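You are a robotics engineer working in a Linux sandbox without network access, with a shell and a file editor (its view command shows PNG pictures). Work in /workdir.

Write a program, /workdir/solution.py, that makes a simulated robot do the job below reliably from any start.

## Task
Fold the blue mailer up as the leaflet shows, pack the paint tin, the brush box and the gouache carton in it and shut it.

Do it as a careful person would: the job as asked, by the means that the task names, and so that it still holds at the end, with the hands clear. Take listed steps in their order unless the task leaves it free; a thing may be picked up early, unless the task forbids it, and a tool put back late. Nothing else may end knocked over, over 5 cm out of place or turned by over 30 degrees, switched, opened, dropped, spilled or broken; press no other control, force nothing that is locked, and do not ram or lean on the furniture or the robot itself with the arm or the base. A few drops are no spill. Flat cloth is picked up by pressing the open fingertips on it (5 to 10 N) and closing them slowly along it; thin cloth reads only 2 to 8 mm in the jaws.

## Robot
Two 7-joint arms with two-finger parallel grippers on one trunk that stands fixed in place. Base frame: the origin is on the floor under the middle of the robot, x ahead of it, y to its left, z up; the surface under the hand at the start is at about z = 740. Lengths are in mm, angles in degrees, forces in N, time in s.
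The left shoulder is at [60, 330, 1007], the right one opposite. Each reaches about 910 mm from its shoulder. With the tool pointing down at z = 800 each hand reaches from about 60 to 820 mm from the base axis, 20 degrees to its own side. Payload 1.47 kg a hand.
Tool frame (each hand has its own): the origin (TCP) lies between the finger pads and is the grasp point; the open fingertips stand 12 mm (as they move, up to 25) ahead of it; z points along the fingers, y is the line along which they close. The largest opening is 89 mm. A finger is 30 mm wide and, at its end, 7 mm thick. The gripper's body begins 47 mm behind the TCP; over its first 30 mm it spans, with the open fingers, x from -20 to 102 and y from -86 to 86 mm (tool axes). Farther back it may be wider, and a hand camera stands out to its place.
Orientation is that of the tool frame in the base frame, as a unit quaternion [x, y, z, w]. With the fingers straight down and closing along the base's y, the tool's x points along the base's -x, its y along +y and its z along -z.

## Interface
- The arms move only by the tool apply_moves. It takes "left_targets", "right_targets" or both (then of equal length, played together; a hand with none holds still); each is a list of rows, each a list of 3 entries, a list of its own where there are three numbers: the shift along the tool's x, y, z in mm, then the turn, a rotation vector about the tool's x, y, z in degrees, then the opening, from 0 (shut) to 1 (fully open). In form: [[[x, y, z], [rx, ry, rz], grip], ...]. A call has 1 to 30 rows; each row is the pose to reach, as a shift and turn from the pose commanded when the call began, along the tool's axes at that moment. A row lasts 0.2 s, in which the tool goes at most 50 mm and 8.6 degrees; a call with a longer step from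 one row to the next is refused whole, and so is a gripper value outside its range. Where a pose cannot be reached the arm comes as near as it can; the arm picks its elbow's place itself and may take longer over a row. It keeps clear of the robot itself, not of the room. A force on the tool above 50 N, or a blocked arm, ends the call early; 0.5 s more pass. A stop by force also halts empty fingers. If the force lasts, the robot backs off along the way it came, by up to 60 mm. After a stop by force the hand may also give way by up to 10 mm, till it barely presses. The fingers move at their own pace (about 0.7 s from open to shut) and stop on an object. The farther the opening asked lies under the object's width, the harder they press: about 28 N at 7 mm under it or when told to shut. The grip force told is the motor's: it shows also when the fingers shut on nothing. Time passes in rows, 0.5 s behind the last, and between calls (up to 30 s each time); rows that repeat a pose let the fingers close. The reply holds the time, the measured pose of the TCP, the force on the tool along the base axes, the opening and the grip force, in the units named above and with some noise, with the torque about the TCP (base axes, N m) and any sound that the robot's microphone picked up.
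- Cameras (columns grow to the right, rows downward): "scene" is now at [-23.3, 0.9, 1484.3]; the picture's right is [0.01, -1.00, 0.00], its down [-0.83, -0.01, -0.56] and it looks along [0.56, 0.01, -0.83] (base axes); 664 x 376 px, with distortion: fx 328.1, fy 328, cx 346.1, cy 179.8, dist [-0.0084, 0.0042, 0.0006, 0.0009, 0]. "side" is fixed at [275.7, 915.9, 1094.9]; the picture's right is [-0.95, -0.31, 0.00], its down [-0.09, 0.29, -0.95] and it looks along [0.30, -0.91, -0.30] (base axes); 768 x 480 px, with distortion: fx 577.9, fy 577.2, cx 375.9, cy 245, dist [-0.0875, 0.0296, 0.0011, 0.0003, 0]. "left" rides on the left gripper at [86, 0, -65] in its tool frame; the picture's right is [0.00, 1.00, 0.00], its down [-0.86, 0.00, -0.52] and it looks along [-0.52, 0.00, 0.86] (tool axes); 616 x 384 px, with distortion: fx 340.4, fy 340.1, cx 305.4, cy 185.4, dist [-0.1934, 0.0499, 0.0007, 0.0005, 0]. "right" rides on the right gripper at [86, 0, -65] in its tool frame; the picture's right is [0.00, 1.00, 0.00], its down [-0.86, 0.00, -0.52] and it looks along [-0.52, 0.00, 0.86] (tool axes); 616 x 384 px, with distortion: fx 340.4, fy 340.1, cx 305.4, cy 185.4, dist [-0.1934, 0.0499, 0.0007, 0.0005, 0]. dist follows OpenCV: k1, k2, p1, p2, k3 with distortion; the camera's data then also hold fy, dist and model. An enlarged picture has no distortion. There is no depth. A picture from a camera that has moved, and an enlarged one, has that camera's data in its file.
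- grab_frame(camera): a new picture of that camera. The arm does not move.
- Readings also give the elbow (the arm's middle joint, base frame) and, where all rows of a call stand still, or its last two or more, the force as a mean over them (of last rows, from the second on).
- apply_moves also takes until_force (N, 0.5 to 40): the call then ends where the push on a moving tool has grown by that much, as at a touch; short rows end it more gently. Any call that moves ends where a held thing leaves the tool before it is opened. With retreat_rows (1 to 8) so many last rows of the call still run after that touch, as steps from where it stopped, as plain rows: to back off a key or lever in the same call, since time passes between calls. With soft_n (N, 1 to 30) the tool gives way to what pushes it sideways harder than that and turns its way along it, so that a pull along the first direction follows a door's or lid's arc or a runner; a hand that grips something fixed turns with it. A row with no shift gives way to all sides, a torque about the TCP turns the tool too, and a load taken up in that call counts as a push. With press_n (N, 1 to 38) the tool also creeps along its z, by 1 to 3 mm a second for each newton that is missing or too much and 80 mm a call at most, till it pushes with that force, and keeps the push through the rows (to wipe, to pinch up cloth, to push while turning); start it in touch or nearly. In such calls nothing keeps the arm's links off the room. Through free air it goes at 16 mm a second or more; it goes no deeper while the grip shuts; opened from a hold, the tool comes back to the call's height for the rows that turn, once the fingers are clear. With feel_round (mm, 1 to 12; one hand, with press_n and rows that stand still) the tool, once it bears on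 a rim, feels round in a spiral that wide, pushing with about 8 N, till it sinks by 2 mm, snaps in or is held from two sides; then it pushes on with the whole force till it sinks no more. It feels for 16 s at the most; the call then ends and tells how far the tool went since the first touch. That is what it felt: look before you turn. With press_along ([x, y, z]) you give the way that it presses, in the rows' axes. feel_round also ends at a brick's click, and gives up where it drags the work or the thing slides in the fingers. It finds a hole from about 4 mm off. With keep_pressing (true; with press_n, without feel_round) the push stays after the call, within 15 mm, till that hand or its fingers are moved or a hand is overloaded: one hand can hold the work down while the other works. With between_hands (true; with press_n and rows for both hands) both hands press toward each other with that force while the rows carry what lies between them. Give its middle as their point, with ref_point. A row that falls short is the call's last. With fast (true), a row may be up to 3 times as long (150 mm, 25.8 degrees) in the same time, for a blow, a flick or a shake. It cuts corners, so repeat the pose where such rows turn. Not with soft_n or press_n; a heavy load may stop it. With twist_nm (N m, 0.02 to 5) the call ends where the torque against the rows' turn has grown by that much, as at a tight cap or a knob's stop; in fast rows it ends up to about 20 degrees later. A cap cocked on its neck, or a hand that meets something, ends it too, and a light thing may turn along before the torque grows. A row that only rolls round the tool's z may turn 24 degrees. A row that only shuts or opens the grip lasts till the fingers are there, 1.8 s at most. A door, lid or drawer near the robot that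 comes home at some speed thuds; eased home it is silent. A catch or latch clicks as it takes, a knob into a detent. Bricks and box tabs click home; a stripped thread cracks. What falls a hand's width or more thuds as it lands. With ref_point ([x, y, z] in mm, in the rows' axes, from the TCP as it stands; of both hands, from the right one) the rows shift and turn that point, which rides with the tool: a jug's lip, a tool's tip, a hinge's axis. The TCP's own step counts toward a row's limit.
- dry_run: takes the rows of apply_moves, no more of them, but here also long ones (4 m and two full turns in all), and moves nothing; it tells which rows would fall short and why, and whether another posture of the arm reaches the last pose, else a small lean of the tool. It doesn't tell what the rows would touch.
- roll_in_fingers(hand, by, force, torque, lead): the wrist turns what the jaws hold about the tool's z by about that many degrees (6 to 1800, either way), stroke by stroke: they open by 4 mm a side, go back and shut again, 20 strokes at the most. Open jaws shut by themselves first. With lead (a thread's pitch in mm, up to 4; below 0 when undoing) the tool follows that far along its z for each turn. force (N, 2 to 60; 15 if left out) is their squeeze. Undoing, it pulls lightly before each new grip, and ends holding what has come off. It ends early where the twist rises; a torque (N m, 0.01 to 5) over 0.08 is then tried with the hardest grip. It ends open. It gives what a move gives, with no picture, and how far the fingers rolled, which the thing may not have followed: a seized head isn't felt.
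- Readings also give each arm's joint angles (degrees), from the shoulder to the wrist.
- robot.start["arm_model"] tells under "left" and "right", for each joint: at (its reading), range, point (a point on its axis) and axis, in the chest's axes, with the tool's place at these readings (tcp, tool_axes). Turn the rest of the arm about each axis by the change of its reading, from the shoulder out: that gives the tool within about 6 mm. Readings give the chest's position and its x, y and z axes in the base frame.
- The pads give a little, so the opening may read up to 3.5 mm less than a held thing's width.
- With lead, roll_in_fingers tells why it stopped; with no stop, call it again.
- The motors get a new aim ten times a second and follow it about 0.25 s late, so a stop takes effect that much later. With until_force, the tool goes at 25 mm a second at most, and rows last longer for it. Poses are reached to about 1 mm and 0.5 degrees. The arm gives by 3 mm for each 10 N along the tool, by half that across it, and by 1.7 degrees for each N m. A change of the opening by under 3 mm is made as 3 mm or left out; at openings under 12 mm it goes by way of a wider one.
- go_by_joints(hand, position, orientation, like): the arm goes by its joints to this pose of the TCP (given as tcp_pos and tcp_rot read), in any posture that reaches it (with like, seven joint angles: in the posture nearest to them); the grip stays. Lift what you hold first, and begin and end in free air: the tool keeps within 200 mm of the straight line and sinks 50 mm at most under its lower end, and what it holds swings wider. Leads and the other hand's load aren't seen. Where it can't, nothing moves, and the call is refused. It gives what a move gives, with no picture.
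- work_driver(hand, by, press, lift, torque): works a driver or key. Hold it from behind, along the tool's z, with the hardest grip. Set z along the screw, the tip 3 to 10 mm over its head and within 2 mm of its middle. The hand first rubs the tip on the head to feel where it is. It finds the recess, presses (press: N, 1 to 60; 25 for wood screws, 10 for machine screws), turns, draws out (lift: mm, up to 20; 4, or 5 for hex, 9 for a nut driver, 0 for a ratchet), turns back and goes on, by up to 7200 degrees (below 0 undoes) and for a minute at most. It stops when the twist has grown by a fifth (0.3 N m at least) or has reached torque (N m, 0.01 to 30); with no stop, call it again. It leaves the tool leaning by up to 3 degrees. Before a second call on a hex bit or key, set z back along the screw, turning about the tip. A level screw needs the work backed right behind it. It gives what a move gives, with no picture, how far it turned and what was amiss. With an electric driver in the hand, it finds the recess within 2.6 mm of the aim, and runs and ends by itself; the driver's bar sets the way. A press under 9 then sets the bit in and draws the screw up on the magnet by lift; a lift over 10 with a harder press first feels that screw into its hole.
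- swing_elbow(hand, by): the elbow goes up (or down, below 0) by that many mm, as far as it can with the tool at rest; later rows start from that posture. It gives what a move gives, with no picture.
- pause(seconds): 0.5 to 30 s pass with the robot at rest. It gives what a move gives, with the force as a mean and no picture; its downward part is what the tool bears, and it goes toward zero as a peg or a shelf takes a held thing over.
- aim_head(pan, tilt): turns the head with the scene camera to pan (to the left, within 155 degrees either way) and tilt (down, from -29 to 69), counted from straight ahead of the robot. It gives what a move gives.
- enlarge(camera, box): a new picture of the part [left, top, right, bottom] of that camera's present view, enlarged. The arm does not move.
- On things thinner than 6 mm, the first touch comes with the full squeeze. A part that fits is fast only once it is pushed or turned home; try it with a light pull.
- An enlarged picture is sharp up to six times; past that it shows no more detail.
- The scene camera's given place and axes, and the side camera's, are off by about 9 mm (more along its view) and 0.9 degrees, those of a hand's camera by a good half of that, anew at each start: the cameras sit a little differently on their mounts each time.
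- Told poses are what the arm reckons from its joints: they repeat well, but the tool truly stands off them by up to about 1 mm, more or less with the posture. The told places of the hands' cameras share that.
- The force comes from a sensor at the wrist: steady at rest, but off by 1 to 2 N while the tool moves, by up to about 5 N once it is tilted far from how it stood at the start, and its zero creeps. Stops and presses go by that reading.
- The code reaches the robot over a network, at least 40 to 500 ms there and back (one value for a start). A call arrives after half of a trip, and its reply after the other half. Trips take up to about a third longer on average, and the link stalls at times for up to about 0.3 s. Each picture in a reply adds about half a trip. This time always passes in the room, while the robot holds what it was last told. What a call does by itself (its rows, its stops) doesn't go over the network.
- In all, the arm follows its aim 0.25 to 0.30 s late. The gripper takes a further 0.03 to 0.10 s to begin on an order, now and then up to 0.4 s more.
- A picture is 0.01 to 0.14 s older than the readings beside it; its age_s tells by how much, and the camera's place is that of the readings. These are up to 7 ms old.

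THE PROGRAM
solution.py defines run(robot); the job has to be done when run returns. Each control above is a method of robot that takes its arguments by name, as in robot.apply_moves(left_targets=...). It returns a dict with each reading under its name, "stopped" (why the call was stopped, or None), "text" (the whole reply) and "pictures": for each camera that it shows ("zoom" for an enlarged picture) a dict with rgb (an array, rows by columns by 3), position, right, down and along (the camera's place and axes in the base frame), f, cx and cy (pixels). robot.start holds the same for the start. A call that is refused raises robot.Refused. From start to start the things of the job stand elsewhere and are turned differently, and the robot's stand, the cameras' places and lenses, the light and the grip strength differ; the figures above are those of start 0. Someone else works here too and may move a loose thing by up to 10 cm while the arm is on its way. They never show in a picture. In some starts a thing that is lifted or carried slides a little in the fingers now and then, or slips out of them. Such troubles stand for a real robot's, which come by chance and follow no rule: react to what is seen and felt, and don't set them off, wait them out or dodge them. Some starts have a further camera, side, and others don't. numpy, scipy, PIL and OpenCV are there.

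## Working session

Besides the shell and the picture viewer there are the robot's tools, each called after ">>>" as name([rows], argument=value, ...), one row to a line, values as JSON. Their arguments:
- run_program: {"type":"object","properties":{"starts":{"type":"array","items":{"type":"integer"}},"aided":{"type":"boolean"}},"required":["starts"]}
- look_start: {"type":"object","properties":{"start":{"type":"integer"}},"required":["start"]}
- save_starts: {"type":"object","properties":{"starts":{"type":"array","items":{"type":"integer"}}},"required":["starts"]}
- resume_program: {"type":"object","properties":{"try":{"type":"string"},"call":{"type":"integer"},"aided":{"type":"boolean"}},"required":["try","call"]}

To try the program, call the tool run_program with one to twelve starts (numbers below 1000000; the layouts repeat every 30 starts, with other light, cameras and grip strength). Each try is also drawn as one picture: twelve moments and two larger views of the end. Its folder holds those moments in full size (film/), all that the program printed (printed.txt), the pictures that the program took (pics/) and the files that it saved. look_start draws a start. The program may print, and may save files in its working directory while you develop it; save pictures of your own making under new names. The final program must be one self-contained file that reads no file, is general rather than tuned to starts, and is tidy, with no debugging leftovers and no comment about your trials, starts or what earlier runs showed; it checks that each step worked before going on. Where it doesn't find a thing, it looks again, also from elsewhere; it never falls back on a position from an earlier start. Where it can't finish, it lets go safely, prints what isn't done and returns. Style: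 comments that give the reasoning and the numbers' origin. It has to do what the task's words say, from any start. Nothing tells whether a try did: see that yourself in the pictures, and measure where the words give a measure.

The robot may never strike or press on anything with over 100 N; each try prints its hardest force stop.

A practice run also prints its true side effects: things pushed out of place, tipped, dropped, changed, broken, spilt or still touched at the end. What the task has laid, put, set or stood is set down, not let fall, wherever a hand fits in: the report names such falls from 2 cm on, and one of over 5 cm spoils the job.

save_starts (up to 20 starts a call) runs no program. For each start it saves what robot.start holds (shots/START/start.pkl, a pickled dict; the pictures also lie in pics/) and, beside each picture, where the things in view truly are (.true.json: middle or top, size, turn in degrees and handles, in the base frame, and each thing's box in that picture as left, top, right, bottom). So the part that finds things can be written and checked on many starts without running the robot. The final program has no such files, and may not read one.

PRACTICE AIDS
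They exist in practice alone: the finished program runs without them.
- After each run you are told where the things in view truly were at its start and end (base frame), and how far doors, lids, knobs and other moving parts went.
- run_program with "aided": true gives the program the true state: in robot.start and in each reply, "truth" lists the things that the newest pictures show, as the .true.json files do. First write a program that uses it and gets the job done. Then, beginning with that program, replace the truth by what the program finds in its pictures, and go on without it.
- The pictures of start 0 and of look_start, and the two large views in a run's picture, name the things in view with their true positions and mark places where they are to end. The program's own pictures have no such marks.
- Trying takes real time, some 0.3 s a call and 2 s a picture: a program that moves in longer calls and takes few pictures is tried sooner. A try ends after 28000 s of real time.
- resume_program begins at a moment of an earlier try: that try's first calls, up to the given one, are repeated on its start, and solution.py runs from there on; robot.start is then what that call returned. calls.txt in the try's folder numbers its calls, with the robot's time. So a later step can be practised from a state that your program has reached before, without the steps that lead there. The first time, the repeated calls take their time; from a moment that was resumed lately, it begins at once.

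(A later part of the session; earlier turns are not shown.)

View /workdir/view/m.png

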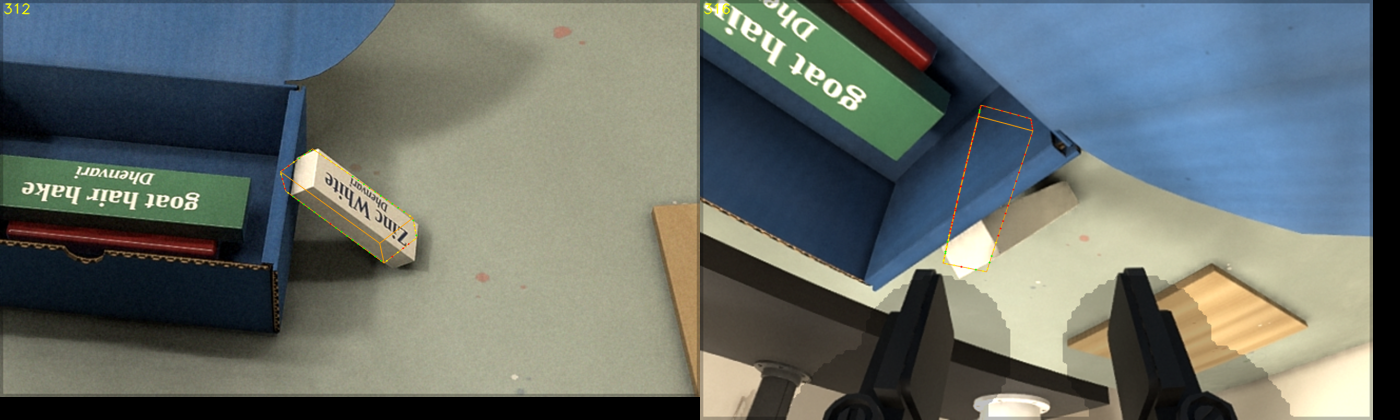

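```bash
cd /workdir; ls; ls src dev; wc -l src/*; cat dev/mk.sh
```

```text
__pycache__
dev
pics
runs
shots
solution.py
src
start0
view
dev:
base.py
e1.py
e10.py
e11.py
e12.py
e13.py
e2.py
e3.py
e4.py
e5.py
e6.py
e7.py
e8.py
e9.py
ed.py
f.sh
fake.py
fitk.py
hook.py
kin.py
lay.py
lib.py
mk.sh
mont.py
out.sh
rect.py
rf.py
src_0410
src_0530
src_0600
src_0745
src_0915
steps.py
summ.py
t1.py
t10.py
t11.py
t12.py
t13.py
t14.py
t15.py
t16.py
t17.py
t18.py
t19.py
t2.py
t20.py
t21.py
t22.py
t23.py
t24.py
t25.py
t26.py
t27.py
t28.py
t29.py
t3.py
t30.py
t4.py
t5.py
t6.py
t7.py
t8.py
t9.py
tr.sh
v1.py
vl.py
wall.py
x.py
x1.py
x2.py
xd.py

src:
1_rig.py
2_bodies.py
3_sight.py
4_job.py
5_fold.py
6_pack.py
  475 src/1_rig.py
  146 src/2_bodies.py
  374 src/3_sight.py
  265 src/4_job.py
  394 src/5_fold.py
  408 src/6_pack.py
 2062 total
#!/bin/bash
# mk.sh                      pure program
# mk.sh dev "PY" [state]     with hook; PY = extra python; state = runs/X/state_K.pkl
cd /workdir
cat src/[0-9]_*.py > solution.py
if [ $# -gt 0 ]; then cat dev/hook.py >> solution.py
  if [ -n "$3" ]; then python3 - "$3" >> solution.py <<'P'
import sys,base64,re,zlib,pickle
b=open(sys.argv[1],'rb').read(); S=zlib.decompress(b)
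print("FIRST=%s; STATE=%r"%(re.search(r'state_(\d+)',sys.argv[1]).group(1),base64.b64encode(zlib.compress(S,9)).decode()))
print('resume at call',pickle.loads(S)['n'],file=sys.stderr)
P
  fi
  if [ -f "$2" ]; then cat "$2" >> solution.py; else echo -e "$2" >> solution.py; fi
fi
python3 -m py_compile solution.py
```

```bash
cd /workdir; cat src/1_rig.py src/2_bodies.py
```

```text
"""Fold a die-cut mailer, pack three goods in it and shut it, with two arms.

The mailer weighs under a newton and its creases are far stiffer than its grip on the table, so
one hand always holds it while the other folds.  Folded card springs back: a crease keeps about
0.63 of (fold - 8 degrees) after some seconds, so every panel is folded well past its place.

A jointed model of the mailer is fitted to the pictures before and after each step.  The fit says
where to go and whether the step worked; a step that did not is tried again.

Lengths are in mm, angles in degrees, forces in N.
"""
import itertools
import math
import re
from collections import namedtuple
from functools import partial

import cv2
import numpy as np
from scipy.spatial.transform import Rotation
from scipy.stats import theilslopes


class Trouble(Exception):
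    """A step did not go as meant; the hands let go and it may be tried again."""


class Refusal(Trouble):
    """The robot refused a call, and nothing has moved."""


# ---------------------------------------------------------------------------------- geometry

TABLE = 740.0
UP = np.array([0.0, 0.0, 1.0])
DOWN = -UP
LEFT, RIGHT = -1, 1                  # a side is also the sign of the mailer's u on that side
HAND = {LEFT: "left", RIGHT: "right"}

FULL = 88.8                          # the largest opening, as it reads
TIP = 24.0                           # shut fingertips stand this far ahead of the TCP
PAD = 6.3                            # a fingertip's thickness
PAD_HALF = 15.0                      # and half its width

# A pose of a hand: the TCP, the tool's axes as columns, the opening.  None leaves a part as it is.
Pose = namedtuple("Pose", "p R gap")
STAY = Pose(None, None, None)


def sin(angle):
    return math.sin(math.radians(angle))


def cos(angle):
    return math.cos(math.radians(angle))


def vec(*parts):
    return np.array(parts, float)


def unit(v):
    return np.asarray(v, float) / np.linalg.norm(v)


def turned(axis, angle):
    return Rotation.from_rotvec(unit(axis) * math.radians(angle)).as_matrix()


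def turn_of(R):
    """The rotation vector of R, in degrees."""
    return np.degrees(Rotation.from_matrix(R).as_rotvec())


def first(items):
    return items[0]


def wrap(angle, period=360):
    return (angle + period / 2) % period - period / 2


def tip_ahead(gap):
    """How far the fingertips stand ahead of the TCP: they swing on links 55 mm long."""
    return math.sqrt(55 ** 2 - (gap / 2 - 8.9) ** 2) - 30


def jaws(gap):
    return Pose(None, None, gap)


def wait(seconds):
    return [STAY] * round(seconds / 0.2)


def shifted(pose, by):
    return pose._replace(p=pose.p + by)


def drawn_back(pose, by):
    return shifted(pose, -by * pose.R[:, 2])


def steps_between(a, b, step, turn):
    """How many rows it takes from pose a to pose b."""
    swing = np.linalg.norm(turn_of(a.R.T @ b.R))
    return max(1, math.ceil(max(np.linalg.norm(b.p - a.p) / step, swing / turn) - 1e-6))


def between(a, b, count):
    """Poses on the straight way from a (left out) to b, all with b's opening."""
    swing = Rotation.from_matrix(a.R.T @ b.R).as_rotvec()
    return [Pose(a.p + (b.p - a.p) * t, a.R @ Rotation.from_rotvec(swing * t).as_matrix(), b.gap)
            for t in np.arange(1, count + 1) / count]


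class Place:
    """A frame on the table.  For the mailer, u runs to its right, v to its back and w up."""

    def __init__(self, x, y, yaw):
        self.x, self.y, self.yaw = float(x), float(y), float(yaw)
        self.origin = vec(x, y, TABLE)
        self.R = turned(UP, yaw)

    def world(self, points):
        return self.origin + np.asarray(points, float) @ self.R.T

    def local(self, points):
        return (np.asarray(points, float) - self.origin) @ self.R

    def pose(self, at, z, x, gap=None, spot=(0, 0, TIP)):
        """The hand with its z and x axes along these, and the given spot of the tool at a point."""
        z = unit(z)
        x = unit(x - z * (z @ x))
        R = self.R @ np.column_stack([x, np.cross(z, x), z])
        return Pose(self.world(at) - R @ spot, R, gap)

    def apart(self, other):
        """The distance and the turn to another place."""
        return vec(math.hypot(other.x - self.x, other.y - self.y), abs(wrap(other.yaw - self.yaw)))


BASE = Place(0, 0, 0)


# -------------------------------------------------------------------------------------- arms

Plan = namedtuple("Plan", "score postures")

WRIST_LEVER = 200.0      # weighs a radian of turn against mm of shift in the inverse kinematics


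class Arm:
    """One arm's kinematics, to choose postures and to foresee where the links will be."""

    def __init__(self, model, chest, chest_axes):
        axes = np.array(chest_axes, float)
        self.at = np.array(model["at"], float)
        self.low, self.high = np.array(model["range"], float).T
        self.points = chest + np.array(model["point"]) @ axes
        self.axes = np.array([unit(a) for a in model["axis"]]) @ axes
        self.tcp = chest + np.array(model["tcp"]) @ axes
        self.tool = (np.array(model["tool_axes"]) @ axes).T
        # A wall runs along the table's right end.  Till that is seen, the arm's y stays above
        # this bound, which is about where its own shoulder ends.
        self.bound = -445.0

    def forward(self, q):
        """The TCP, the tool's axes, and a point on and the direction of each joint's axis."""
        turns = Rotation.from_rotvec(self.axes * np.radians(q - self.at)[:, None]).as_matrix()
        R, t = np.eye(3), np.zeros(3)
        points, axes = np.empty((7, 3)), np.empty((7, 3))
        for i, turn in enumerate(turns):
            points[i], axes[i] = R @ self.points[i] + t, R @ self.axes[i]
            t = t + R @ (self.points[i] - turn @ self.points[i])
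            R = R @ turn
        return R @ self.tcp + t, R @ self.tool, points, axes

    def reach(self, pose, q, fresh=False):
        """The posture for a pose by least joint motion from q, as the robot does it in rows.

        A fresh search keeps q's swing of the elbow (joint 3) and stays within the joints' ranges.
        """
        for _ in range(50 if fresh else 15):
            p, R, points, axes = self.forward(q)
            error = np.r_[pose.p - p, WRIST_LEVER * np.radians(turn_of(pose.R @ R.T))]
            if np.linalg.norm(error) < 0.5:
                return q
            J = np.vstack([np.cross(axes, p - points).T, WRIST_LEVER * axes.T])
            if fresh:
                J[:, 2] = 0
            step = np.degrees(J.T @ np.linalg.solve(J @ J.T + 30 * np.eye(6), error))
            q = q + step * min(1, 25 / np.abs(step).max())
            if fresh:
                q = np.clip(np.r_[q[:6], wrap(q[6])], self.low, self.high)
        return None

    def follow(self, q, way):
        """The postures along a way that begins at posture q, or None if it is out of reach."""
        postures = [q]
        for a, b in zip(way, way[1:]):
            for pose in between(a, b, steps_between(a, b, 50, 15)):
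                postures.append(self.reach(pose, postures[-1]))
                if postures[-1] is None:
                    return None
        return np.array(postures)

    def rate(self, postures, other=None, gap=0):
        """The room left in the joints, in degrees (20 at best), less a price for odd postures and
        for coming near the wall or the other arm's balls."""
        room = min(np.minimum(postures - self.low, self.high - postures).min(),
                   postures[:, 3].min() - 25)              # a straight elbow has no reach left
        room = min(room, 8 + room / 3, 20)
        bodies = [self.balls(q, gap) for q in postures]
        apart = 99 if other is None else min(clearance(balls, other) for balls in bodies[::-2])
        swing = np.abs(postures[:, 2]).max()
        return (room - max(0, swing - 15) / 7 - max(0, 15 - apart) / 1.5 - 2 * max(0, 3 - apart)
                - max(0, 5 - min(map(self.wall_room, bodies))))

    def wall_room(self, balls):
        return (balls[:, 1] - balls[:, 3]).min() - self.bound

    def plan(self, way, other=None):
        """The best postures for a way; the score is below zero if there are no good ones."""
        toward = way[0].p - self.points[0]
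        heading = math.degrees(math.atan2(toward[1], toward[0])) * self.axes[0][2]
        best, gap = Plan(-99, None), max(pose.gap or 0 for pose in way)
        for swing in (0, 25, -25, 50, -50):
            found = []
            for roll in (0, 90, -90):
                q = self.reach(way[0], vec(heading, 10, swing, 100, roll, 70, 0), fresh=True)
                if q is None or any(np.abs(q - known).max() < 10 for known in found):
                    continue
                found.append(q)
                postures = self.follow(q, way)
                if postures is not None:
                    best = max(best, Plan(self.rate(postures, other, gap), postures), key=first)
            if best.score > 15 - abs(swing) / 10:
                break
        return best

    def balls(self, q, gap):
        """Balls (x, y, z, radius) that cover the arm and hand; the sizes are off its pictures."""
        p, R, at, axes = self.forward(q)
        bend = at[4] - axes[4] * 342.5 * np.sign(axes[4] @ (at[4] - at[3]))
        links = ((at[0], at[2], 62), (at[3] - 40 * axes[3], at[3] + 40 * axes[3], 62),
                 (at[3], bend, 58), (bend, at[4], 52),
                 (at[4] - 40 * axes[5], at[4] + 40 * axes[5], 52), (at[6] - 110 * R[:, 2], at[6], 46))
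        balls = [(*point, radius) for a, b, radius in links
                 for point in np.linspace(a, b, round(np.linalg.norm(b - a) / 40) + 1)]
        hand = [(0, 0, -120, 42), (-36, 0, -100, 28), (86, 0, -65, 25), (55, 0, -85, 22)]
        for s in (-1, 1):
            hand += [(0, 18 * s, -80, 38), (0, (36 + 0.36 * gap) * s, -48, 22),
                     (0, (gap / 2 + 8) * s, -18, 20), (0, (gap / 2 + 2) * s, tip_ahead(gap) - 14, 17)]
        return np.array(balls + [(*(p + R @ ball[:3]), ball[3]) for ball in hand])


def clearance(balls, others):
    """The least gap between two sets of balls."""
    distance = np.linalg.norm(balls[:, None, :3] - others[None, :, :3], axis=2)
    return (distance - balls[:, None, 3] - others[None, :, 3]).min()


# Where the hands wait: high up, beside the work and out of the head camera's view of it.
PARK = {LEFT: BASE.pose((390, 500, 260), DOWN, vec(1, -1, 0)),
        RIGHT: BASE.pose((400, -320, 280), DOWN, vec(1, 1, 0))}


class Rig:
    """The robot's controls in terms of poses in the base frame."""

    def __init__(self, robot):
        self.robot = robot
        self.now = start = robot.start
        self.arms = {side: Arm(start["arm_model"][hand], np.array(start["chest position"]),
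                               start["chest axes"]) for side, hand in HAND.items()}
        self.told = {side: self.measured(side) for side in HAND}
        self.holds = {}                        # side: the opening under which the thing is lost
        self.clicks = 0
        self.things = list                     # gives a set of balls for each thing to keep off

    def call(self, control, **arguments):
        try:
            reply = getattr(self.robot, control)(**arguments)
        except self.robot.Refused as refusal:
            raise Refusal(f"{control} was refused: {refusal}") from None
        self.now = {**self.now, **reply}       # a reply with only a picture has no readings
        self.clicks += sum(line.count("click") for line in reply["text"].splitlines()
                           if line.startswith("heard"))
        return reply

    def read(self, side, name):
        return np.array(self.now[f"{HAND[side]}_{name}"], float)

    def opening(self, side):
        return float(self.read(side, "opening"))

    def measured(self, side):
        R = Rotation.from_quat(self.read(side, "tcp_rot")).as_matrix()
        return Pose(self.read(side, "tcp_pos"), R, min(self.opening(side), FULL))

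    def spot(self, side, spot=(0, 0, TIP)):
        pose = self.measured(side)
        return pose.p + pose.R @ spot

    def balls(self, side):
        return self.arms[side].balls(self.read(side, "joint angles"), self.opening(side))

    def move(self, ways, step=40, turn=8, **options):
        """Play a way (a list of poses) for one hand or both; the n-th poses are reached together.

        step and turn are the mm and degrees per row.  Returns whether until_force ended it.
        """
        rows = {side: [self.told[side]] for side in ways}
        for i in range(max(map(len, ways.values()))):
            goals = {}
            for side, way in ways.items():
                goal = way[i] if i < len(way) else STAY
                goals[side] = Pose(*(old if new is None else new
                                     for old, new in zip(rows[side][-1], goal)))
            count = max(steps_between(rows[side][-1], goals[side], step, turn) for side in ways)
            for side in ways:
                rows[side] += between(rows[side][-1], goals[side], count)
        for begin in range(1, len(rows[side]), 30):
            stop = self.play({side: rows[side][begin:begin + 30] for side in ways}, options)
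            if "as much as was asked" in stop:
                return True
            if "left the tool" in stop:
                # A panel that springs off the fingers is reported like this too.  Nothing that
                # was held is lost (play has seen to that), so go on from the same row.
                row = begin + int(re.search(r"row (\d+)", stop).group(1)) - 1
                return self.move({side: rows[side][row:] or [STAY] for side in ways},
                                 step, turn, **options)
            if stop:
                raise Trouble(stop)
        return False

    def play(self, batch, options):
        """One call of apply_moves; returns why it stopped, or an empty text."""
        targets = {}
        for side, poses in batch.items():
            p, R, _ = self.told[side]
            targets[HAND[side] + "_targets"] = [
                [(R.T @ (pose.p - p)).tolist(), turn_of(R.T @ pose.R).tolist(), pose.gap / FULL]
                for pose in poses]
        reply = self.call("apply_moves", **targets, **options)
        stop = reply["stopped"] or ""
        short = "hand out of reach" in reply["text"]
        for side, poses in batch.items():
            self.told[side] = poses[-1]
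            if stop or short:
                self.told[side] = self.measured(side)._replace(gap=poses[-1].gap)
        if short:
            raise Trouble("a pose was out of reach")
        for side, least in list(self.holds.items()):
            if self.opening(side) < least:
                del self.holds[side]
                raise Trouble(f"the {HAND[side]} hand lost what it held")
        return stop

    def go(self, side, *way, **options):
        return self.move({side: way}, **options)

    def grip(self, side, what, width, gap=0):
        """Close on a thing of that width; a row of its own lasts till the fingers press."""
        self.go(side, jaws(gap))
        least = width - min(1.6 + width / 10, 3.5)                 # the pads give a little
        if not least < self.opening(side) < width + 3:
            raise Trouble(f"the {HAND[side]} hand did not get {what} "
                          f"(it reads {self.opening(side):.1f} mm)")
        self.holds[side] = least

    def release(self, side, gap):
        self.holds.pop(side, None)
        self.go(side, jaws(gap))

    def touch(self, side, pose, force=2):
        """Feel toward a pose that lies beyond a surface."""
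        if not self.go(side, pose, step=1.5, until_force=force):
            raise Trouble(f"the {HAND[side]} hand felt nothing where it should")

    def exert(self, forces):
        """Shift hands that point down and touch something, till their sensors read these forces.

        An arm gives by 0.3 mm a newton along the fingers, and by about 1 mm across them.  When
        stretched it gives more, and 35 mm off its aim it counts as blocked: so it gets 27 at most.
        """
        for _ in range(6):
            ways = {}
            for side, force in forces.items():
                missing, told = force - self.read(side, "force"), self.told[side]
                at = self.measured(side).p
                lead = told.p - at - np.clip(missing * (0.6, 0.6, 0.3), -6, 6)
                aim = at + lead * min(1, 27 / np.linalg.norm(lead))
                if np.linalg.norm(missing) > 3 and np.linalg.norm(aim - told.p) > 0.7:
                    ways[side] = [told._replace(p=aim), STAY, STAY]
            if not ways:
                return
            self.move(ways, step=3)

    def pause(self, seconds):
        self.call("pause", seconds=seconds)

    def plan(self, side, way, other=None):
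        return self.arms[side].plan(way, self.balls(-side) if other is None else other)

    def fly(self, side, *way, other=None):
        """Go by joints to the first pose of a way, in the posture that suits all of the way."""
        plan = self.plan(side, way, other)
        if plan.score < -15:
            raise Trouble(f"the {HAND[side]} arm cannot reach there")
        for route in self.routes(side, plan.postures[0], way[0]):
            for leg, (q, pose) in enumerate(route):
                try:
                    self.call("go_by_joints", hand=HAND[side], position=pose.p.tolist(),
                              orientation=Rotation.from_matrix(pose.R).as_quat().tolist(), like=q.tolist())
                except Refusal:
                    if leg:                      # the other routes do not begin here
                        raise
                    break
                self.told[side] = pose._replace(gap=self.told[side].gap)
                if self.now["stopped"]:
                    self.told[side] = self.measured(side)._replace(gap=self.told[side].gap)
                    raise Trouble(self.now["stopped"])
            else:
                return
        raise Trouble(f"the {HAND[side]} arm found no way")

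    def routes(self, side, goal, pose):
        """The clearest ways by joints to a posture, the short ones first.

        Joints move in step, so the hand swings wide; where that would brush something, the way
        leads over a higher pose above its start or end, or over the parking place, or the joints
        that roll and those that bend take turns.
        """
        arm, gap = self.arms[side], self.opening(side)
        here = self.read(side, "joint angles")
        obstacles = [balls for balls in self.things() + [self.balls(-side)] if len(balls)]

        def room(q):
            balls = arm.balls(q, gap)
            over_table = (balls[:, 2] - balls[:, 3]).min() - TABLE - 25      # goods are 25 high
            return [over_table, 20 + 3 * arm.wall_room(balls)] + [clearance(balls, thing) for thing in obstacles]

        def above(q, low):
            high = shifted(low, UP * max(TABLE + 300 - low.p[2], 0))
            postures = arm.follow(q, [low, high])
            if postures is None or arm.rate(postures) < -10 or high.p[2] < low.p[2] + 30:
                return []
            return [(postures[-1], high)]

        def halfway(moved):
            q = np.where(moved, goal, here)
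            return [(q, Pose(*arm.forward(q)[:2], None))]

        rise, fall = above(here, self.measured(side)), above(goal, pose)
        rolls = np.arange(7) % 2 == 0
        park = [(arm.plan([PARK[side]]).postures[0], PARK[side])]
        wanted = np.minimum(np.minimum(room(here), room(goal)), 20) - 3
        rated = []
        for via in ([], rise, fall, rise + fall, halfway(rolls), halfway(~rolls), park, rise + park + fall):
            route = via + [(goal, pose)]
            corners = [here] + [q for q, _ in route]
            spare = min((room(q) - wanted).min() for a, b in zip(corners, corners[1:])
                        for q in np.linspace(a, b, int(np.abs(b - a).max() / 6) + 3))
            rated.append((min(spare, 0), route))
        rated.sort(key=first, reverse=True)
        return [route for spare, route in rated if spare > rated[0][0] - 8]

    def parked(self, side):
        return np.linalg.norm(self.told[side].p - PARK[side].p) < 5

    def park(self, side):
        if not self.parked(side):
            self.fly(side, PARK[side])


# -------------------------------------------------------------------- the mailer and the goods
# All sizes were measured on rectified pictures of the flat die-cut and of the goods.

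CARD = 3.0
MID = CARD / 2           # the creases lie in the middle of the card
HALF_U, HALF_V = 102.5, 61.5     # from the middle of the base to its creases
WALL = 68.5              # the height of the front and back walls
EAR_U = 99.3             # the ears' creases
LID = 117.0              # the lid's depth
WING_U = 91.7            # the creases of the lid's wings
RIM = 72.5               # the top of a locked side wall


def die_cut():
    """name: (parent, a point of its crease, the way out from the crease, its flat outline)."""
    def whole(half):
        return half + [(-u, v) for u, v in half[::-1]]

    cut = {
        "base": (None, None, None, whole([(102.5, -61.5), (102.5, 61.5)])),
        "front": ("base", (0, -HALF_V), (0, -1),
                  whole([(0.1, -119), (8, -122.3), (11, -130), (100, -130), (100, -61.5)])),
        "back": ("base", (0, HALF_V), (0, 1), whole([(100, 61.5), (100, 130)])),
        "lid": ("back", (0, HALF_V + WALL), (0, 1), whole([(92.3, 130), (92.3, 247)])),
        "flap": ("lid", (0, HALF_V + WALL + LID), (0, 1),
                 whole([(86.5, 247), (86.5, 291), (81.5, 303.5), (69, 309)]))}
    ear = [(99.3, 64.3), (153, 64.8), (156.2, 68), (156.2, 112.7), (131.7, 125.6), (99.3, 127.7)]
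    wing = [(91.7, 132), (99.5, 133), (109.5, 137), (123.5, 147), (133.5, 158), (150.5, 183),
            (150.5, 220.4), (91.7, 241)]
    for side, hand in HAND.items():
        for name, parent, u, outline in (
                ("front ear", "front", EAR_U, [(u, -v) for u, v in ear]),
                ("back ear", "back", EAR_U, ear),
                ("wing", "lid", WING_U, wing),
                ("outer wall", "base", HALF_U, [(102.5, -62.3), (172, -62.3), (172, 62.3), (102.5, 62.3)]),
                ("wall top", f"{hand} outer wall", 172, [(172, -58.8), (178.7, -58.5), (178.7, 58.5), (172, 58.8)]),
                ("inner wall", f"{hand} wall top", 178.7, [(178.7, -58.5), (244.5, -55), (244.5, 55), (178.7, 58.5)])):
            cut[f"{hand} {name}"] = (parent, (side * u, 0), (side, 0), [(side * u, v) for u, v in outline])
    return cut


def ring(corners, spacing):
    """Points round an outline, anticlockwise and at most that far apart."""
    corners = np.array(corners, float)
    if cv2.contourArea(corners.astype(np.float32), oriented=True) < 0:
        corners = corners[::-1]
    return np.vstack([np.linspace(a, b, math.ceil(np.linalg.norm(b - a) / spacing), endpoint=False)
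                      for a, b in zip(corners, np.roll(corners, -1, axis=0))])


def at_height(points, w):
    return np.column_stack([points, np.full(len(points), w)])


class Body:
    """Something to be found in pictures: a colour, and faces that depend on named values."""

    def __init__(self, **values):
        self.values = values

    def __getitem__(self, name):
        return self.values[name]

    def but(self, changes):
        """A copy with some values changed."""
        copy = object.__new__(type(self))
        copy.__dict__ = {**self.__dict__, "values": {**self.values, **changes}}
        return copy

    @property
    def place(self):
        return Place(self["x"], self["y"], self["yaw"])

    def at(self, place):
        return self.but(dict(x=place.x, y=place.y, yaw=place.yaw))


class Mailer(Body):
    """Stiff panels joined by creases.  A panel's value is its fold, toward the inside."""

    colour = "blue"
    CUT = die_cut()
    CREASES = [name for name in CUT if name != "base"]
    RINGS = {name: ring(panel[3], 9) for name, panel in CUT.items()}

    def __init__(self, x, y, yaw):
        super().__init__(x=x, y=y, yaw=yaw, **dict.fromkeys(self.CREASES, 0.0))

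    def panels(self):
        """name: (R, t) that carry the flat panel to where it is."""
        place = self.place
        found = {"base": (place.R, place.origin)}
        for name, (parent, point, out, _) in self.CUT.items():
            if parent:
                R, t = found[parent]
                fold, crease = turned(vec(out[1], -out[0], 0), self[name]), vec(*point, MID)
                found[name] = (R @ fold, t + R @ (crease - fold @ crease))
        return found

    def faces(self, names=CUT):
        """Both faces of each panel, anticlockwise as seen from outside; the cut edges are brown."""
        return [face @ R.T + t for name, (R, t) in self.panels().items() if name in names
                for face in (at_height(self.RINGS[name], CARD), at_height(self.RINGS[name][::-1], 0))]

    def outline(self):
        return np.vstack([face[::2] for face in self.faces()[::2]])

    def balls(self):
        middles = [face.mean(axis=0) for face in self.faces()[::2]]
        return at_height(np.vstack([self.outline(), middles]), 5)

    @property
    def slope(self):
        """The lid's direction: 0 is straight back, 90 upright and 180 shut."""
        return self["back"] + self["lid"]


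class Good(Body):
    """A flat block.  z is the height of its middle, and sides tells whether more than its top
    shows its colour.  Rounded edges make it look smaller all round."""

    def __init__(self, name, colour, length, width, height, rounding=0.3):
        super().__init__(x=0.0, y=0.0, z=TABLE + height / 2, yaw=0.0, pitch=0.0, roll=0.0, sides=colour != "white")
        self.name, self.colour = name, colour
        self.length, self.width, self.height = length, width, height
        self.shape = []
        half = vec(length, width, height) / 2 - rounding
        for axis in (2, 0, 1):
            i, j = (axis + 1) % 3, (axis + 2) % 3
            flat = ring([(-half[i], -half[j]), (half[i], -half[j]), (half[i], half[j]), (-half[i], half[j])], 5)
            for sign in (1, -1):
                self.shape.append(np.roll(at_height(flat[::sign], sign * half[axis]), i, axis=1))

    @property
    def middle(self):
        return vec(self["x"], self["y"], self["z"])

    @property
    def axes(self):
        """Along its length, across its width and out of its top, as columns."""
        return Rotation.from_euler("ZYX", [self["yaw"], self["pitch"], self["roll"]], degrees=True).as_matrix()

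    def faces(self):
        return [face @ self.axes.T + self.middle for face in self.shape[:6 if self["sides"] else 1]]
```

```bash
cd /workdir; sed -n 146,200p src/2_bodies.py; cat src/3_sight.py
```

```text
        return [face @ self.axes.T + self.middle for face in self.shape[:6 if self["sides"] else 1]]


# ------------------------------------------------------------------------------------- sight

def tint(rgb, colour):
    """How much of a colour there is: as an amount that mixes linearly at edges, and as a share.

    rgb is relative to the table's colour, which takes out the light and the camera's cast.  The
    share does not depend on shade; it is about 1 on the thing and about 0 elsewhere.
    """
    r, g, b = cv2.split(rgb)
    level = (r + g + b) / 3 + 0.03
    if colour == "white":
        # Paper is a sixth brighter than the table and lacks its green.
        amount = np.minimum(np.minimum(r, g), b)
        return amount, amount + np.clip(4 * ((r + b) / 2 - g) / level, 0, 0.25)
    amount, none, full = {"blue": (b - r, 0.1, 0.55), "red": (r - g, 0.25, 0.8),
                          "green": (g - (r + b) / 2, 0.04, 0.22)}[colour]
    return amount, np.clip((amount / level - none) / (full - none), 0, 1)


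def sample(image, pixels, outside=0):
    pixels = pixels.astype(np.float32)
    return cv2.remap(image, pixels[..., 0], pixels[..., 1], cv2.INTER_LINEAR,
                     borderMode=cv2.BORDER_CONSTANT, borderValue=outside)


def table_grid(x, y, cell, z=TABLE):
    """A level grid of points over these ranges; rows run along x."""
    xs, ys = np.meshgrid(np.arange(*x, cell), np.arange(*y, cell), indexing="ij")
    return np.dstack([xs, ys, np.full(xs.shape, z)])


class View:
    """A picture with its camera, and with what the robot itself hides in it marked."""

    def __init__(self, camera, picture, mount, robot_balls):
        self.camera = camera
        self.raw = picture["rgb"].astype(np.float32)
        self.told = (np.array(picture["position"], float),
                     np.column_stack([picture["right"], picture["down"], picture["along"]]))
        self.focal = vec(picture["f"], picture.get("fy", picture["f"]))
        self.centre = vec(picture["cx"], picture["cy"])
        self.lens = np.array(picture.get("dist", np.zeros(5)), float)
        self.remount(mount)
        rows, columns = self.raw.shape[:2]
        pixels = np.dstack(np.meshgrid(np.arange(1.5, columns, 4), np.arange(1.5, rows, 4)))
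        flat = cv2.undistortPoints(((pixels - self.centre) / self.focal).reshape(-1, 1, 2), np.eye(3), self.lens)
        rays = at_height(flat[:, 0], 1).reshape(*pixels.shape[:2], 3) @ self.axes.T
        self.rays = rays / np.linalg.norm(rays, axis=2)[..., None]       # those of every fourth pixel
        self.open = np.pad(np.ones((rows - 6, columns - 6), np.float32), 3)       # 0 where unseen
        offsets = robot_balls[:, :3] - self.position
        tangent = (offsets ** 2).sum(axis=1) - (robot_balls[:, 3] + 3) ** 2
        apart = tangent > 25 ** 2                     # leaves out the camera's own bracket
        self.ignore((self.rays @ offsets[apart].T > np.sqrt(tangent[apart])).any(axis=2))
        self.balance(vec(1, 1, 1))

    def ignore(self, rays):
        """Mark the parts of the picture that these rays pass as unseen."""
        self.open = self.open * cv2.resize(1 - rays.astype(np.float32), self.open.shape[::-1])

    def on_table(self):
        """Where the rays meet the plane of the table."""
        return self.position + self.rays * (TABLE - self.position[2]) / np.minimum(self.rays[..., 2:], -0.1)

    def remount(self, mount):
        """Correct the told camera by a shift and a turn along its own axes."""
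        position, axes = self.told
        self.position = position + axes @ mount[:3]
        self.axes = axes @ Rotation.from_rotvec(np.radians(mount[3:])).as_matrix()

    def balance(self, table_colour):
        self.rgb = cv2.GaussianBlur(self.raw, (0, 0), 0.7) / table_colour.astype(np.float32)
        self.tints = {}

    def table_colour(self):
        """The commonest hue on the table top is the table's own."""
        pixels = self.project(table_grid((400, 850), (-450, 550), 6))
        smooth = cv2.GaussianBlur(self.raw, (0, 0), 1.5)
        colours = sample(smooth, pixels)[sample(self.open, pixels) > 0.99] + 1
        r, g, b = np.log(colours).T
        hue = np.column_stack([(b - r) / 3, g - (r + b) / 2])
        # Whatever the cast, the blue card and the goods are far more colourful than the table.
        pale = (np.abs(hue[:, 0] + 0.05) < 0.13) & (np.abs(hue[:, 1] - 0.05) < 0.08)
        middle = np.median(hue[pale], axis=0)
        for reach in (0.06, 0.04, 0.03):
            near = np.linalg.norm(hue - middle, axis=1) < reach
            middle = hue[near].mean(axis=0)
        return np.median(colours[near], axis=0)

    def tint(self, colour):
        if colour not in self.tints:
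            self.tints[colour] = tint(self.rgb, colour)
        return self.tints[colour]

    def depth(self, points):
        return np.maximum((points - self.position) @ self.axes[:, 2], 20)

    def project(self, points):
        xy = ((points - self.position) @ self.axes[:, :2]) / self.depth(points)[..., None]
        xy = np.clip(xy, -2.5, 2.5)
        x, y = xy[..., 0], xy[..., 1]
        k1, k2, p1, p2, k3 = self.lens
        r2 = x * x + y * y
        radial = 1 + r2 * (k1 + r2 * (k2 + r2 * k3))
        bent = np.stack([x * radial + 2 * p1 * x * y + p2 * (r2 + 2 * x * x),
                         y * radial + 2 * p2 * x * y + p1 * (r2 + 2 * y * y)], axis=-1)
        return self.centre + self.focal * bent

    def shown(self, faces):
        """The indices of the faces turned to the camera."""
        found = []
        for i, face in enumerate(faces):
            n = len(face) // 3
            if np.cross(face[n] - face[0], face[2 * n] - face[0]) @ (self.position - face[0]) > 0:
                found.append(i)
        return found

    def silhouette(self, faces):
        mask = np.zeros(self.open.shape, np.uint8)
        for i in self.shown(faces):
            cv2.fillPoly(mask, [np.round(self.project(faces[i]) * 8).astype(np.int32)], 1, shift=3)
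        return mask

    def hide(self, faces):
        """Mark what lies behind these faces as unseen."""
        self.open = self.open * (1 - cv2.dilate(self.silhouette(faces), np.ones((7, 7))))
        return self

    def rim(self, faces):
        """The pieces of the faces' outlines that bound the silhouette and are in plain view.

        Returns the indices of each piece's two ends among all points, and its outward normal.
        """
        firsts = np.cumsum([0] + [len(face) for face in faces])
        pairs = [np.column_stack([index, np.roll(index, -1)]) for index in
                 (np.arange(firsts[i], firsts[i + 1]) for i in self.shown(faces))]
        pairs = np.vstack(pairs + [np.zeros((0, 2), int)])
        ends = self.project(np.vstack(faces))[pairs]
        middle, along = ends.mean(axis=1), ends[:, 1] - ends[:, 0]
        length = np.linalg.norm(along, axis=1)
        normal = along[:, ::-1] * (-1, 1) / np.maximum(length, 1e-6)[:, None]
        if not len(pairs):
            return pairs, normal
        mask = self.silhouette(faces).astype(np.float32)
        probe = middle[:, None] + normal[:, None] * vec(-3, 2, 4, 7)[:, None]
        inside = sample(mask, probe)
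        keep = ((length > 1.5) & (inside[:, 0] > 0.5) & (inside[:, 1:].max(axis=1) < 0.5)
                & (sample(self.open, probe).min(axis=1) > 0.99))
        return pairs[keep], normal[keep]

    def edges(self, colour, pixels, normals, reach):
        """How far along each normal the colour ends, in pixels; NaN where it does not."""
        amount, share = self.tint(colour)
        offsets = np.arange(-reach - 3, reach + 3.1, 0.5)
        line = pixels[:, None] + normals[:, None] * offsets[:, None]
        aside = 1.5 * normals[:, None, ::-1] * (-1, 1)
        amount, share = (sum(sample(image, line + k * aside) for k in (-1, 0, 1)) / 3
                         for image in (amount, share))
        fall = amount[:, 4:-8] - amount[:, 8:-4]
        sound = ((share[:, :-12] - share[:, 12:] > (0.1 if colour == "white" else 0.4))
                 & (sample(self.open, line)[:, 6:-6] > 0.99))
        offsets = offsets[6:-6]
        best = np.argmax(fall * sound * np.exp(-(offsets / reach) ** 2 / 2), axis=1)
        rows = np.arange(len(best))[:, None]
        near = np.clip(best[:, None] + np.arange(-3, 4), 0, len(offsets) - 1)
        weight = np.maximum(fall[rows, near] - fall[rows, best[:, None]] / 2, 0) + 1e-9
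        found = (weight * offsets[near]).sum(axis=1) / weight.sum(axis=1)
        return np.where(sound[rows[:, 0], best] & (fall[rows[:, 0], best] > 0.02), found, np.nan)


Fit = namedtuple("Fit", "body support doubt")

NEAR, FAR, VERY_FAR = (4, 3, 2.5, 2.5), (12, 8, 5, 3, 2.5, 2.5), (25, 20, 12, 8, 5, 3, 2.5, 2.5)
MOUNT_SPREAD = vec(8, 8, 8, 0.8, 0.8, 0.8)      # how far a camera may sit off its told place


def fit(body, views, spread, reaches, mounts=None):
    """Move a body's outline onto the edges of its colour, by robust least squares.

    spread gives the values that may change, each with how far it is likely to be off.  reaches
    are the mm within which edges are sought, round by round.  With mounts, those cameras'
    corrections are fitted too, in place.  The result tells the share of the outline that lies on
    an edge, and how uncertain each value is.
    """
    names, cameras = list(spread), list(mounts or ())
    scale = np.concatenate([[spread[name] for name in names]] + [MOUNT_SPREAD for _ in cameras])
    values = expected = np.concatenate([[body[name] for name in names]] + [mounts[camera] for camera in cameras])

    def pixels(values):
        faces = body.but(dict(zip(names, values))).faces()
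        points = np.vstack(faces)
        for view in views:
            if view.camera in cameras:
                view.remount(values[len(names) + 6 * cameras.index(view.camera):][:6])
        return faces, points, [view.project(points) for view in views]

    for reach in reaches:
        nudged = [pixels(values + 0.01 * row)[2] for row in np.eye(len(values))]
        faces, points, now = pixels(values)
        slopes, misses = [np.zeros((0, len(values)))], [np.zeros(0)]
        for k, view in enumerate(views):
            pairs, normals = view.rim(faces)
            if len(pairs):
                middle = now[k][pairs].mean(axis=1)
                size = view.depth(points[pairs[:, 0]]) / view.focal[0]          # mm per pixel
                found = view.edges(body.colour, middle, normals, max(3, round(reach / np.median(size))))
                moves = [((other[k][pairs].mean(axis=1) - middle) * normals).sum(axis=1) for other in nudged]
                misses.append(found * size)
                slopes.append(np.array(moves).T * size[:, None] / 0.01)
        slopes, misses = np.vstack(slopes), np.concatenate(misses)
        seen = ~np.isnan(misses)
        A, b, step = slopes[seen], misses[seen], np.zeros(len(values))
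        for _ in range(4):
            # Neighbouring pieces share their errors, so each counts as good to 2 mm only.
            weight = (1 + ((b - A @ step) / (reach / 3)) ** 2) ** -2 / 2 ** 2
            normal = A.T @ (A * weight[:, None]) + np.diag(scale ** -2.0)
            step = np.linalg.solve(normal, A.T @ (weight * b) + (expected - values) / scale ** 2)
        values = values + step
    pixels(values)
    for i, camera in enumerate(cameras):
        mounts[camera] = values[len(names) + 6 * i:][:6]
    support = (np.abs(b - A @ step) < 1.8).sum() / max(len(misses), 20)
    doubt = dict(zip(names, np.sqrt(np.diag(np.linalg.inv(normal)))))
    return Fit(body.but(dict(zip(names, values))), support, doubt)


def search(body, view, x, y, turns, allowed=None):
    """The place within these ranges, at one of these yaws, where the body's colour matches best.

    Picture and silhouette are both laid flat on the table, where a shift of the body is nearly a
    shift of its silhouette.  Returns the body there, and its contrast with the band round it.
    """
    small = isinstance(body, Good)
    cell, half = (2, 100) if small else (4, 480)
    z = body["z"] + body.height / 2 if small else TABLE
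    pixels = view.project(table_grid((x[0] - half, x[1] + half), (y[0] - half, y[1] + half), cell, z))
    known = sample(view.open, pixels)
    share = sample(view.tint(body.colour)[1], pixels) * known
    stencil = view.project(table_grid((body["x"] - half, body["x"] + half),
                                      (body["y"] - half, body["y"] + half), cell, z))
    best = (-1, body)
    for yaw in turns:
        inner = sample(view.silhouette(body.but(dict(yaw=yaw)).faces()).astype(np.float32), stencil)
        band = cv2.dilate(inner, np.ones((9, 9))) - inner
        means = []
        for mask in (inner, band):
            count = cv2.matchTemplate(known, mask, cv2.TM_CCORR)
            means.append(cv2.matchTemplate(share, mask, cv2.TM_CCORR) / np.maximum(count, 1))
            means.append(count / max(mask.sum(), 1))
        # What is mostly hidden must not win on the strength of a small part.
        score = (means[0] - means[2]) * np.minimum(1, 1.5 * np.minimum(means[1], means[3]))
        centres = table_grid((x[0], x[1] + 2 * cell), (y[0], y[1] + 2 * cell), cell)
        if allowed:
            score = score * allowed(centres[:score.shape[0], :score.shape[1]])
        i, j = np.unravel_index(np.argmax(score), score.shape)
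        if score[i, j] > best[0]:
            best = (score[i, j], body.but(dict(x=centres[i, j, 0], y=centres[i, j, 1], yaw=float(yaw))))
    return best[1], best[0]


def cover(body, view):
    """The area within a body's silhouette that has its colour, less the area that has not (mm2)."""
    inside = view.silhouette(body.faces()) > 0
    size = view.depth(body.place.origin) / view.focal[0]
    return ((2 * view.tint(body.colour)[1][inside] - 1) * view.open[inside]).sum() * size ** 2


def scan(start, view, spread):
    """Try each of the spread's values over a wide range, for what covers most of the colour."""
    body, steps = start, np.linspace(-3, 3, 19)
    for name in list(spread) * 2:
        tries = [body.but({name: start[name] + spread[name] * step}) for step in steps]
        body = tries[np.argmax([cover(other, view) for other in tries] - 40 * steps ** 2)]
    return body


class Room:
    """The table top from the head camera: where it ends, and what else stands on it."""

    CELL, X, Y = 5, (100, 1300), (-800, 1000)

    def __init__(self, views, box):
        self.grid = table_grid(self.X, self.Y, self.CELL)
        shown, bare, blue, card = np.zeros((4, *self.grid.shape[:2]), bool)
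        for view in views:               # the arms hide other parts in each
            pixels = view.project(self.grid)
            r, g, b = cv2.split(np.log(sample(cv2.GaussianBlur(view.rgb, (0, 0), 1.2), pixels) + 0.01))
            seen = sample(view.open, pixels) > 0.99
            shown |= seen
            # Shadows shift the table's hue between blue and red, but leave its green.
            bare |= seen & (np.abs(b - r) < 0.25) & (np.abs(g - (r + b) / 2 - 0.01) < 0.037)
            blue |= seen & (sample(view.tint("blue")[1], pixels) > 0.3)
            card |= sample(view.silhouette(box.faces()).astype(np.float32), pixels) > 0
        bare = cv2.morphologyEx(bare.astype(np.uint8), cv2.MORPH_OPEN, np.ones((5, 5)))
        card = cv2.dilate(card.astype(np.uint8), np.ones((5, 5)))
        # The leaflet has pictures of the mailer, which must not be taken for its parts.
        blue = cv2.morphologyEx(blue * (1 - (bare | card)), cv2.MORPH_OPEN, np.ones((2, 2)))
        self.blue = cv2.dilate(blue, np.ones((5, 5)))
        _, labels, sizes, _ = cv2.connectedComponentsWithStats(bare | card)
        top = bare * (labels == 1 + np.argmax(sizes[1:, cv2.CC_STAT_AREA]))
        table = cv2.fillConvexPoly(np.zeros_like(top), cv2.convexHull(cv2.findNonZero(top)), 1)
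        # A table leg can pass for its top, so the near edge is the line that most columns agree on.
        columns = np.flatnonzero(top.sum(axis=0) > 40)
        slope, row = theilslopes(np.argmax((top | card)[:, columns], axis=0), columns, method="joint")[:2]
        table[np.arange(table.shape[0])[:, None] < row + slope * np.arange(table.shape[1])] = 0
        self.inside = self.CELL * (cv2.distanceTransform(table, cv2.DIST_L2, 5)
                                   - cv2.distanceTransform(1 - table, cv2.DIST_L2, 5))
        # Shadows on the wall can pass for table, so the nearer estimates of its right end count.
        self.right_end = self.Y[0] + self.CELL * np.percentile(np.argmax(table[65:130], axis=1), 75)
        taken = shown & (self.inside > 20) & (bare == 0) & (card == 0)
        self.taken = cv2.morphologyEx(taken.astype(np.uint8), cv2.MORPH_OPEN, np.ones((7, 7)))
        self.free = self.CELL * (cv2.distanceTransform(1 - self.taken, cv2.DIST_L2, 5)
                                 - cv2.distanceTransform(self.taken, cv2.DIST_L2, 5))
        # One picture tells no heights: what hides the table's far edge is taken to be tall.
        count, labels = cv2.connectedComponents(self.taken)
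        far = (self.inside < 30) & (self.grid[..., 0] > 800)
        tall = np.isin(labels, [label for label in range(1, count) if (far & (labels == label)).sum() > 40])
        self.low = (self.inside > 0) & (cv2.dilate(tall.astype(np.uint8), np.ones((9, 9))) == 0)
        points = self.grid[::8, ::8]
        self.balls = np.vstack([at_height(points[cells[::8, ::8] > 0] + UP * w, 30)
                                for cells, top in ((self.taken, 60), (tall, 420)) for w in range(0, top + 1, 60)])

    def lookup(self, image, points):
        cells = np.round((points[..., :2] - (self.X[0], self.Y[0])) / self.CELL).astype(int)
        cells = np.clip(cells, 0, np.array(image.shape) - 1)
        return image[cells[..., 0], cells[..., 1]]


def viewpoint(target, azimuth, lean, distance):
    """The hand that shows its camera a target, from that side and leaning away by so much.

    The camera sits at (86, 0, -65) in the tool and looks 31 degrees inward.  The fingers fill the
    foot of its picture, so the target is put 12 degrees above the middle.
    """
    out = vec(cos(azimuth), sin(azimuth), 0)
    camera = target + distance * (out * sin(19 + lean) + UP * cos(19 + lean))
    return BASE.pose(BASE.local(camera), -out * sin(lean) - UP * cos(lean), out, None, (86, 0, -65))


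class Eyes:
    """Takes pictures, with each camera's mounting error and colour cast taken out."""

    def __init__(self, rig):
        self.rig = rig
        self.mounts = {camera: np.zeros(6) for camera in ("scene", "left", "right")}
        self.colours = {}
        self.head = None                  # the head camera's whole view, to aim enlargements by

    def view(self, camera, picture):
        view = View(camera, picture, self.mounts[camera],
                    np.vstack([self.rig.balls(side) for side in HAND]))
        if camera not in self.colours:
            self.colours[camera] = view.table_colour()
        view.balance(self.colours[camera])
        return view

    def grab(self, camera):
        view = self.view(camera, self.rig.call("grab_frame", camera=camera)["pictures"][camera])
        if camera == "scene":
            self.head = view
        return view

    def close_up(self, points, margin=45):
        """The head camera's view of these points, enlarged."""
        self.head.remount(self.mounts["scene"])
        pixels = self.head.project(points)
        size = vec(*self.head.raw.shape[1::-1])
        low, high = pixels.min(axis=0), pixels.max(axis=0)
        margin *= self.head.focal[0] / self.head.depth(points).mean()
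        half = size * np.clip(((high - low + 2 * margin) / size).max(), 0.2, 0.99) / 2
        middle = np.clip((low + high) / 2, half, size - half)
        box = [int(c) for c in (*(middle - half), *(middle + half))]
        return self.view("scene", self.rig.call("enlarge", camera="scene", box=box)["pictures"]["zoom"])
```

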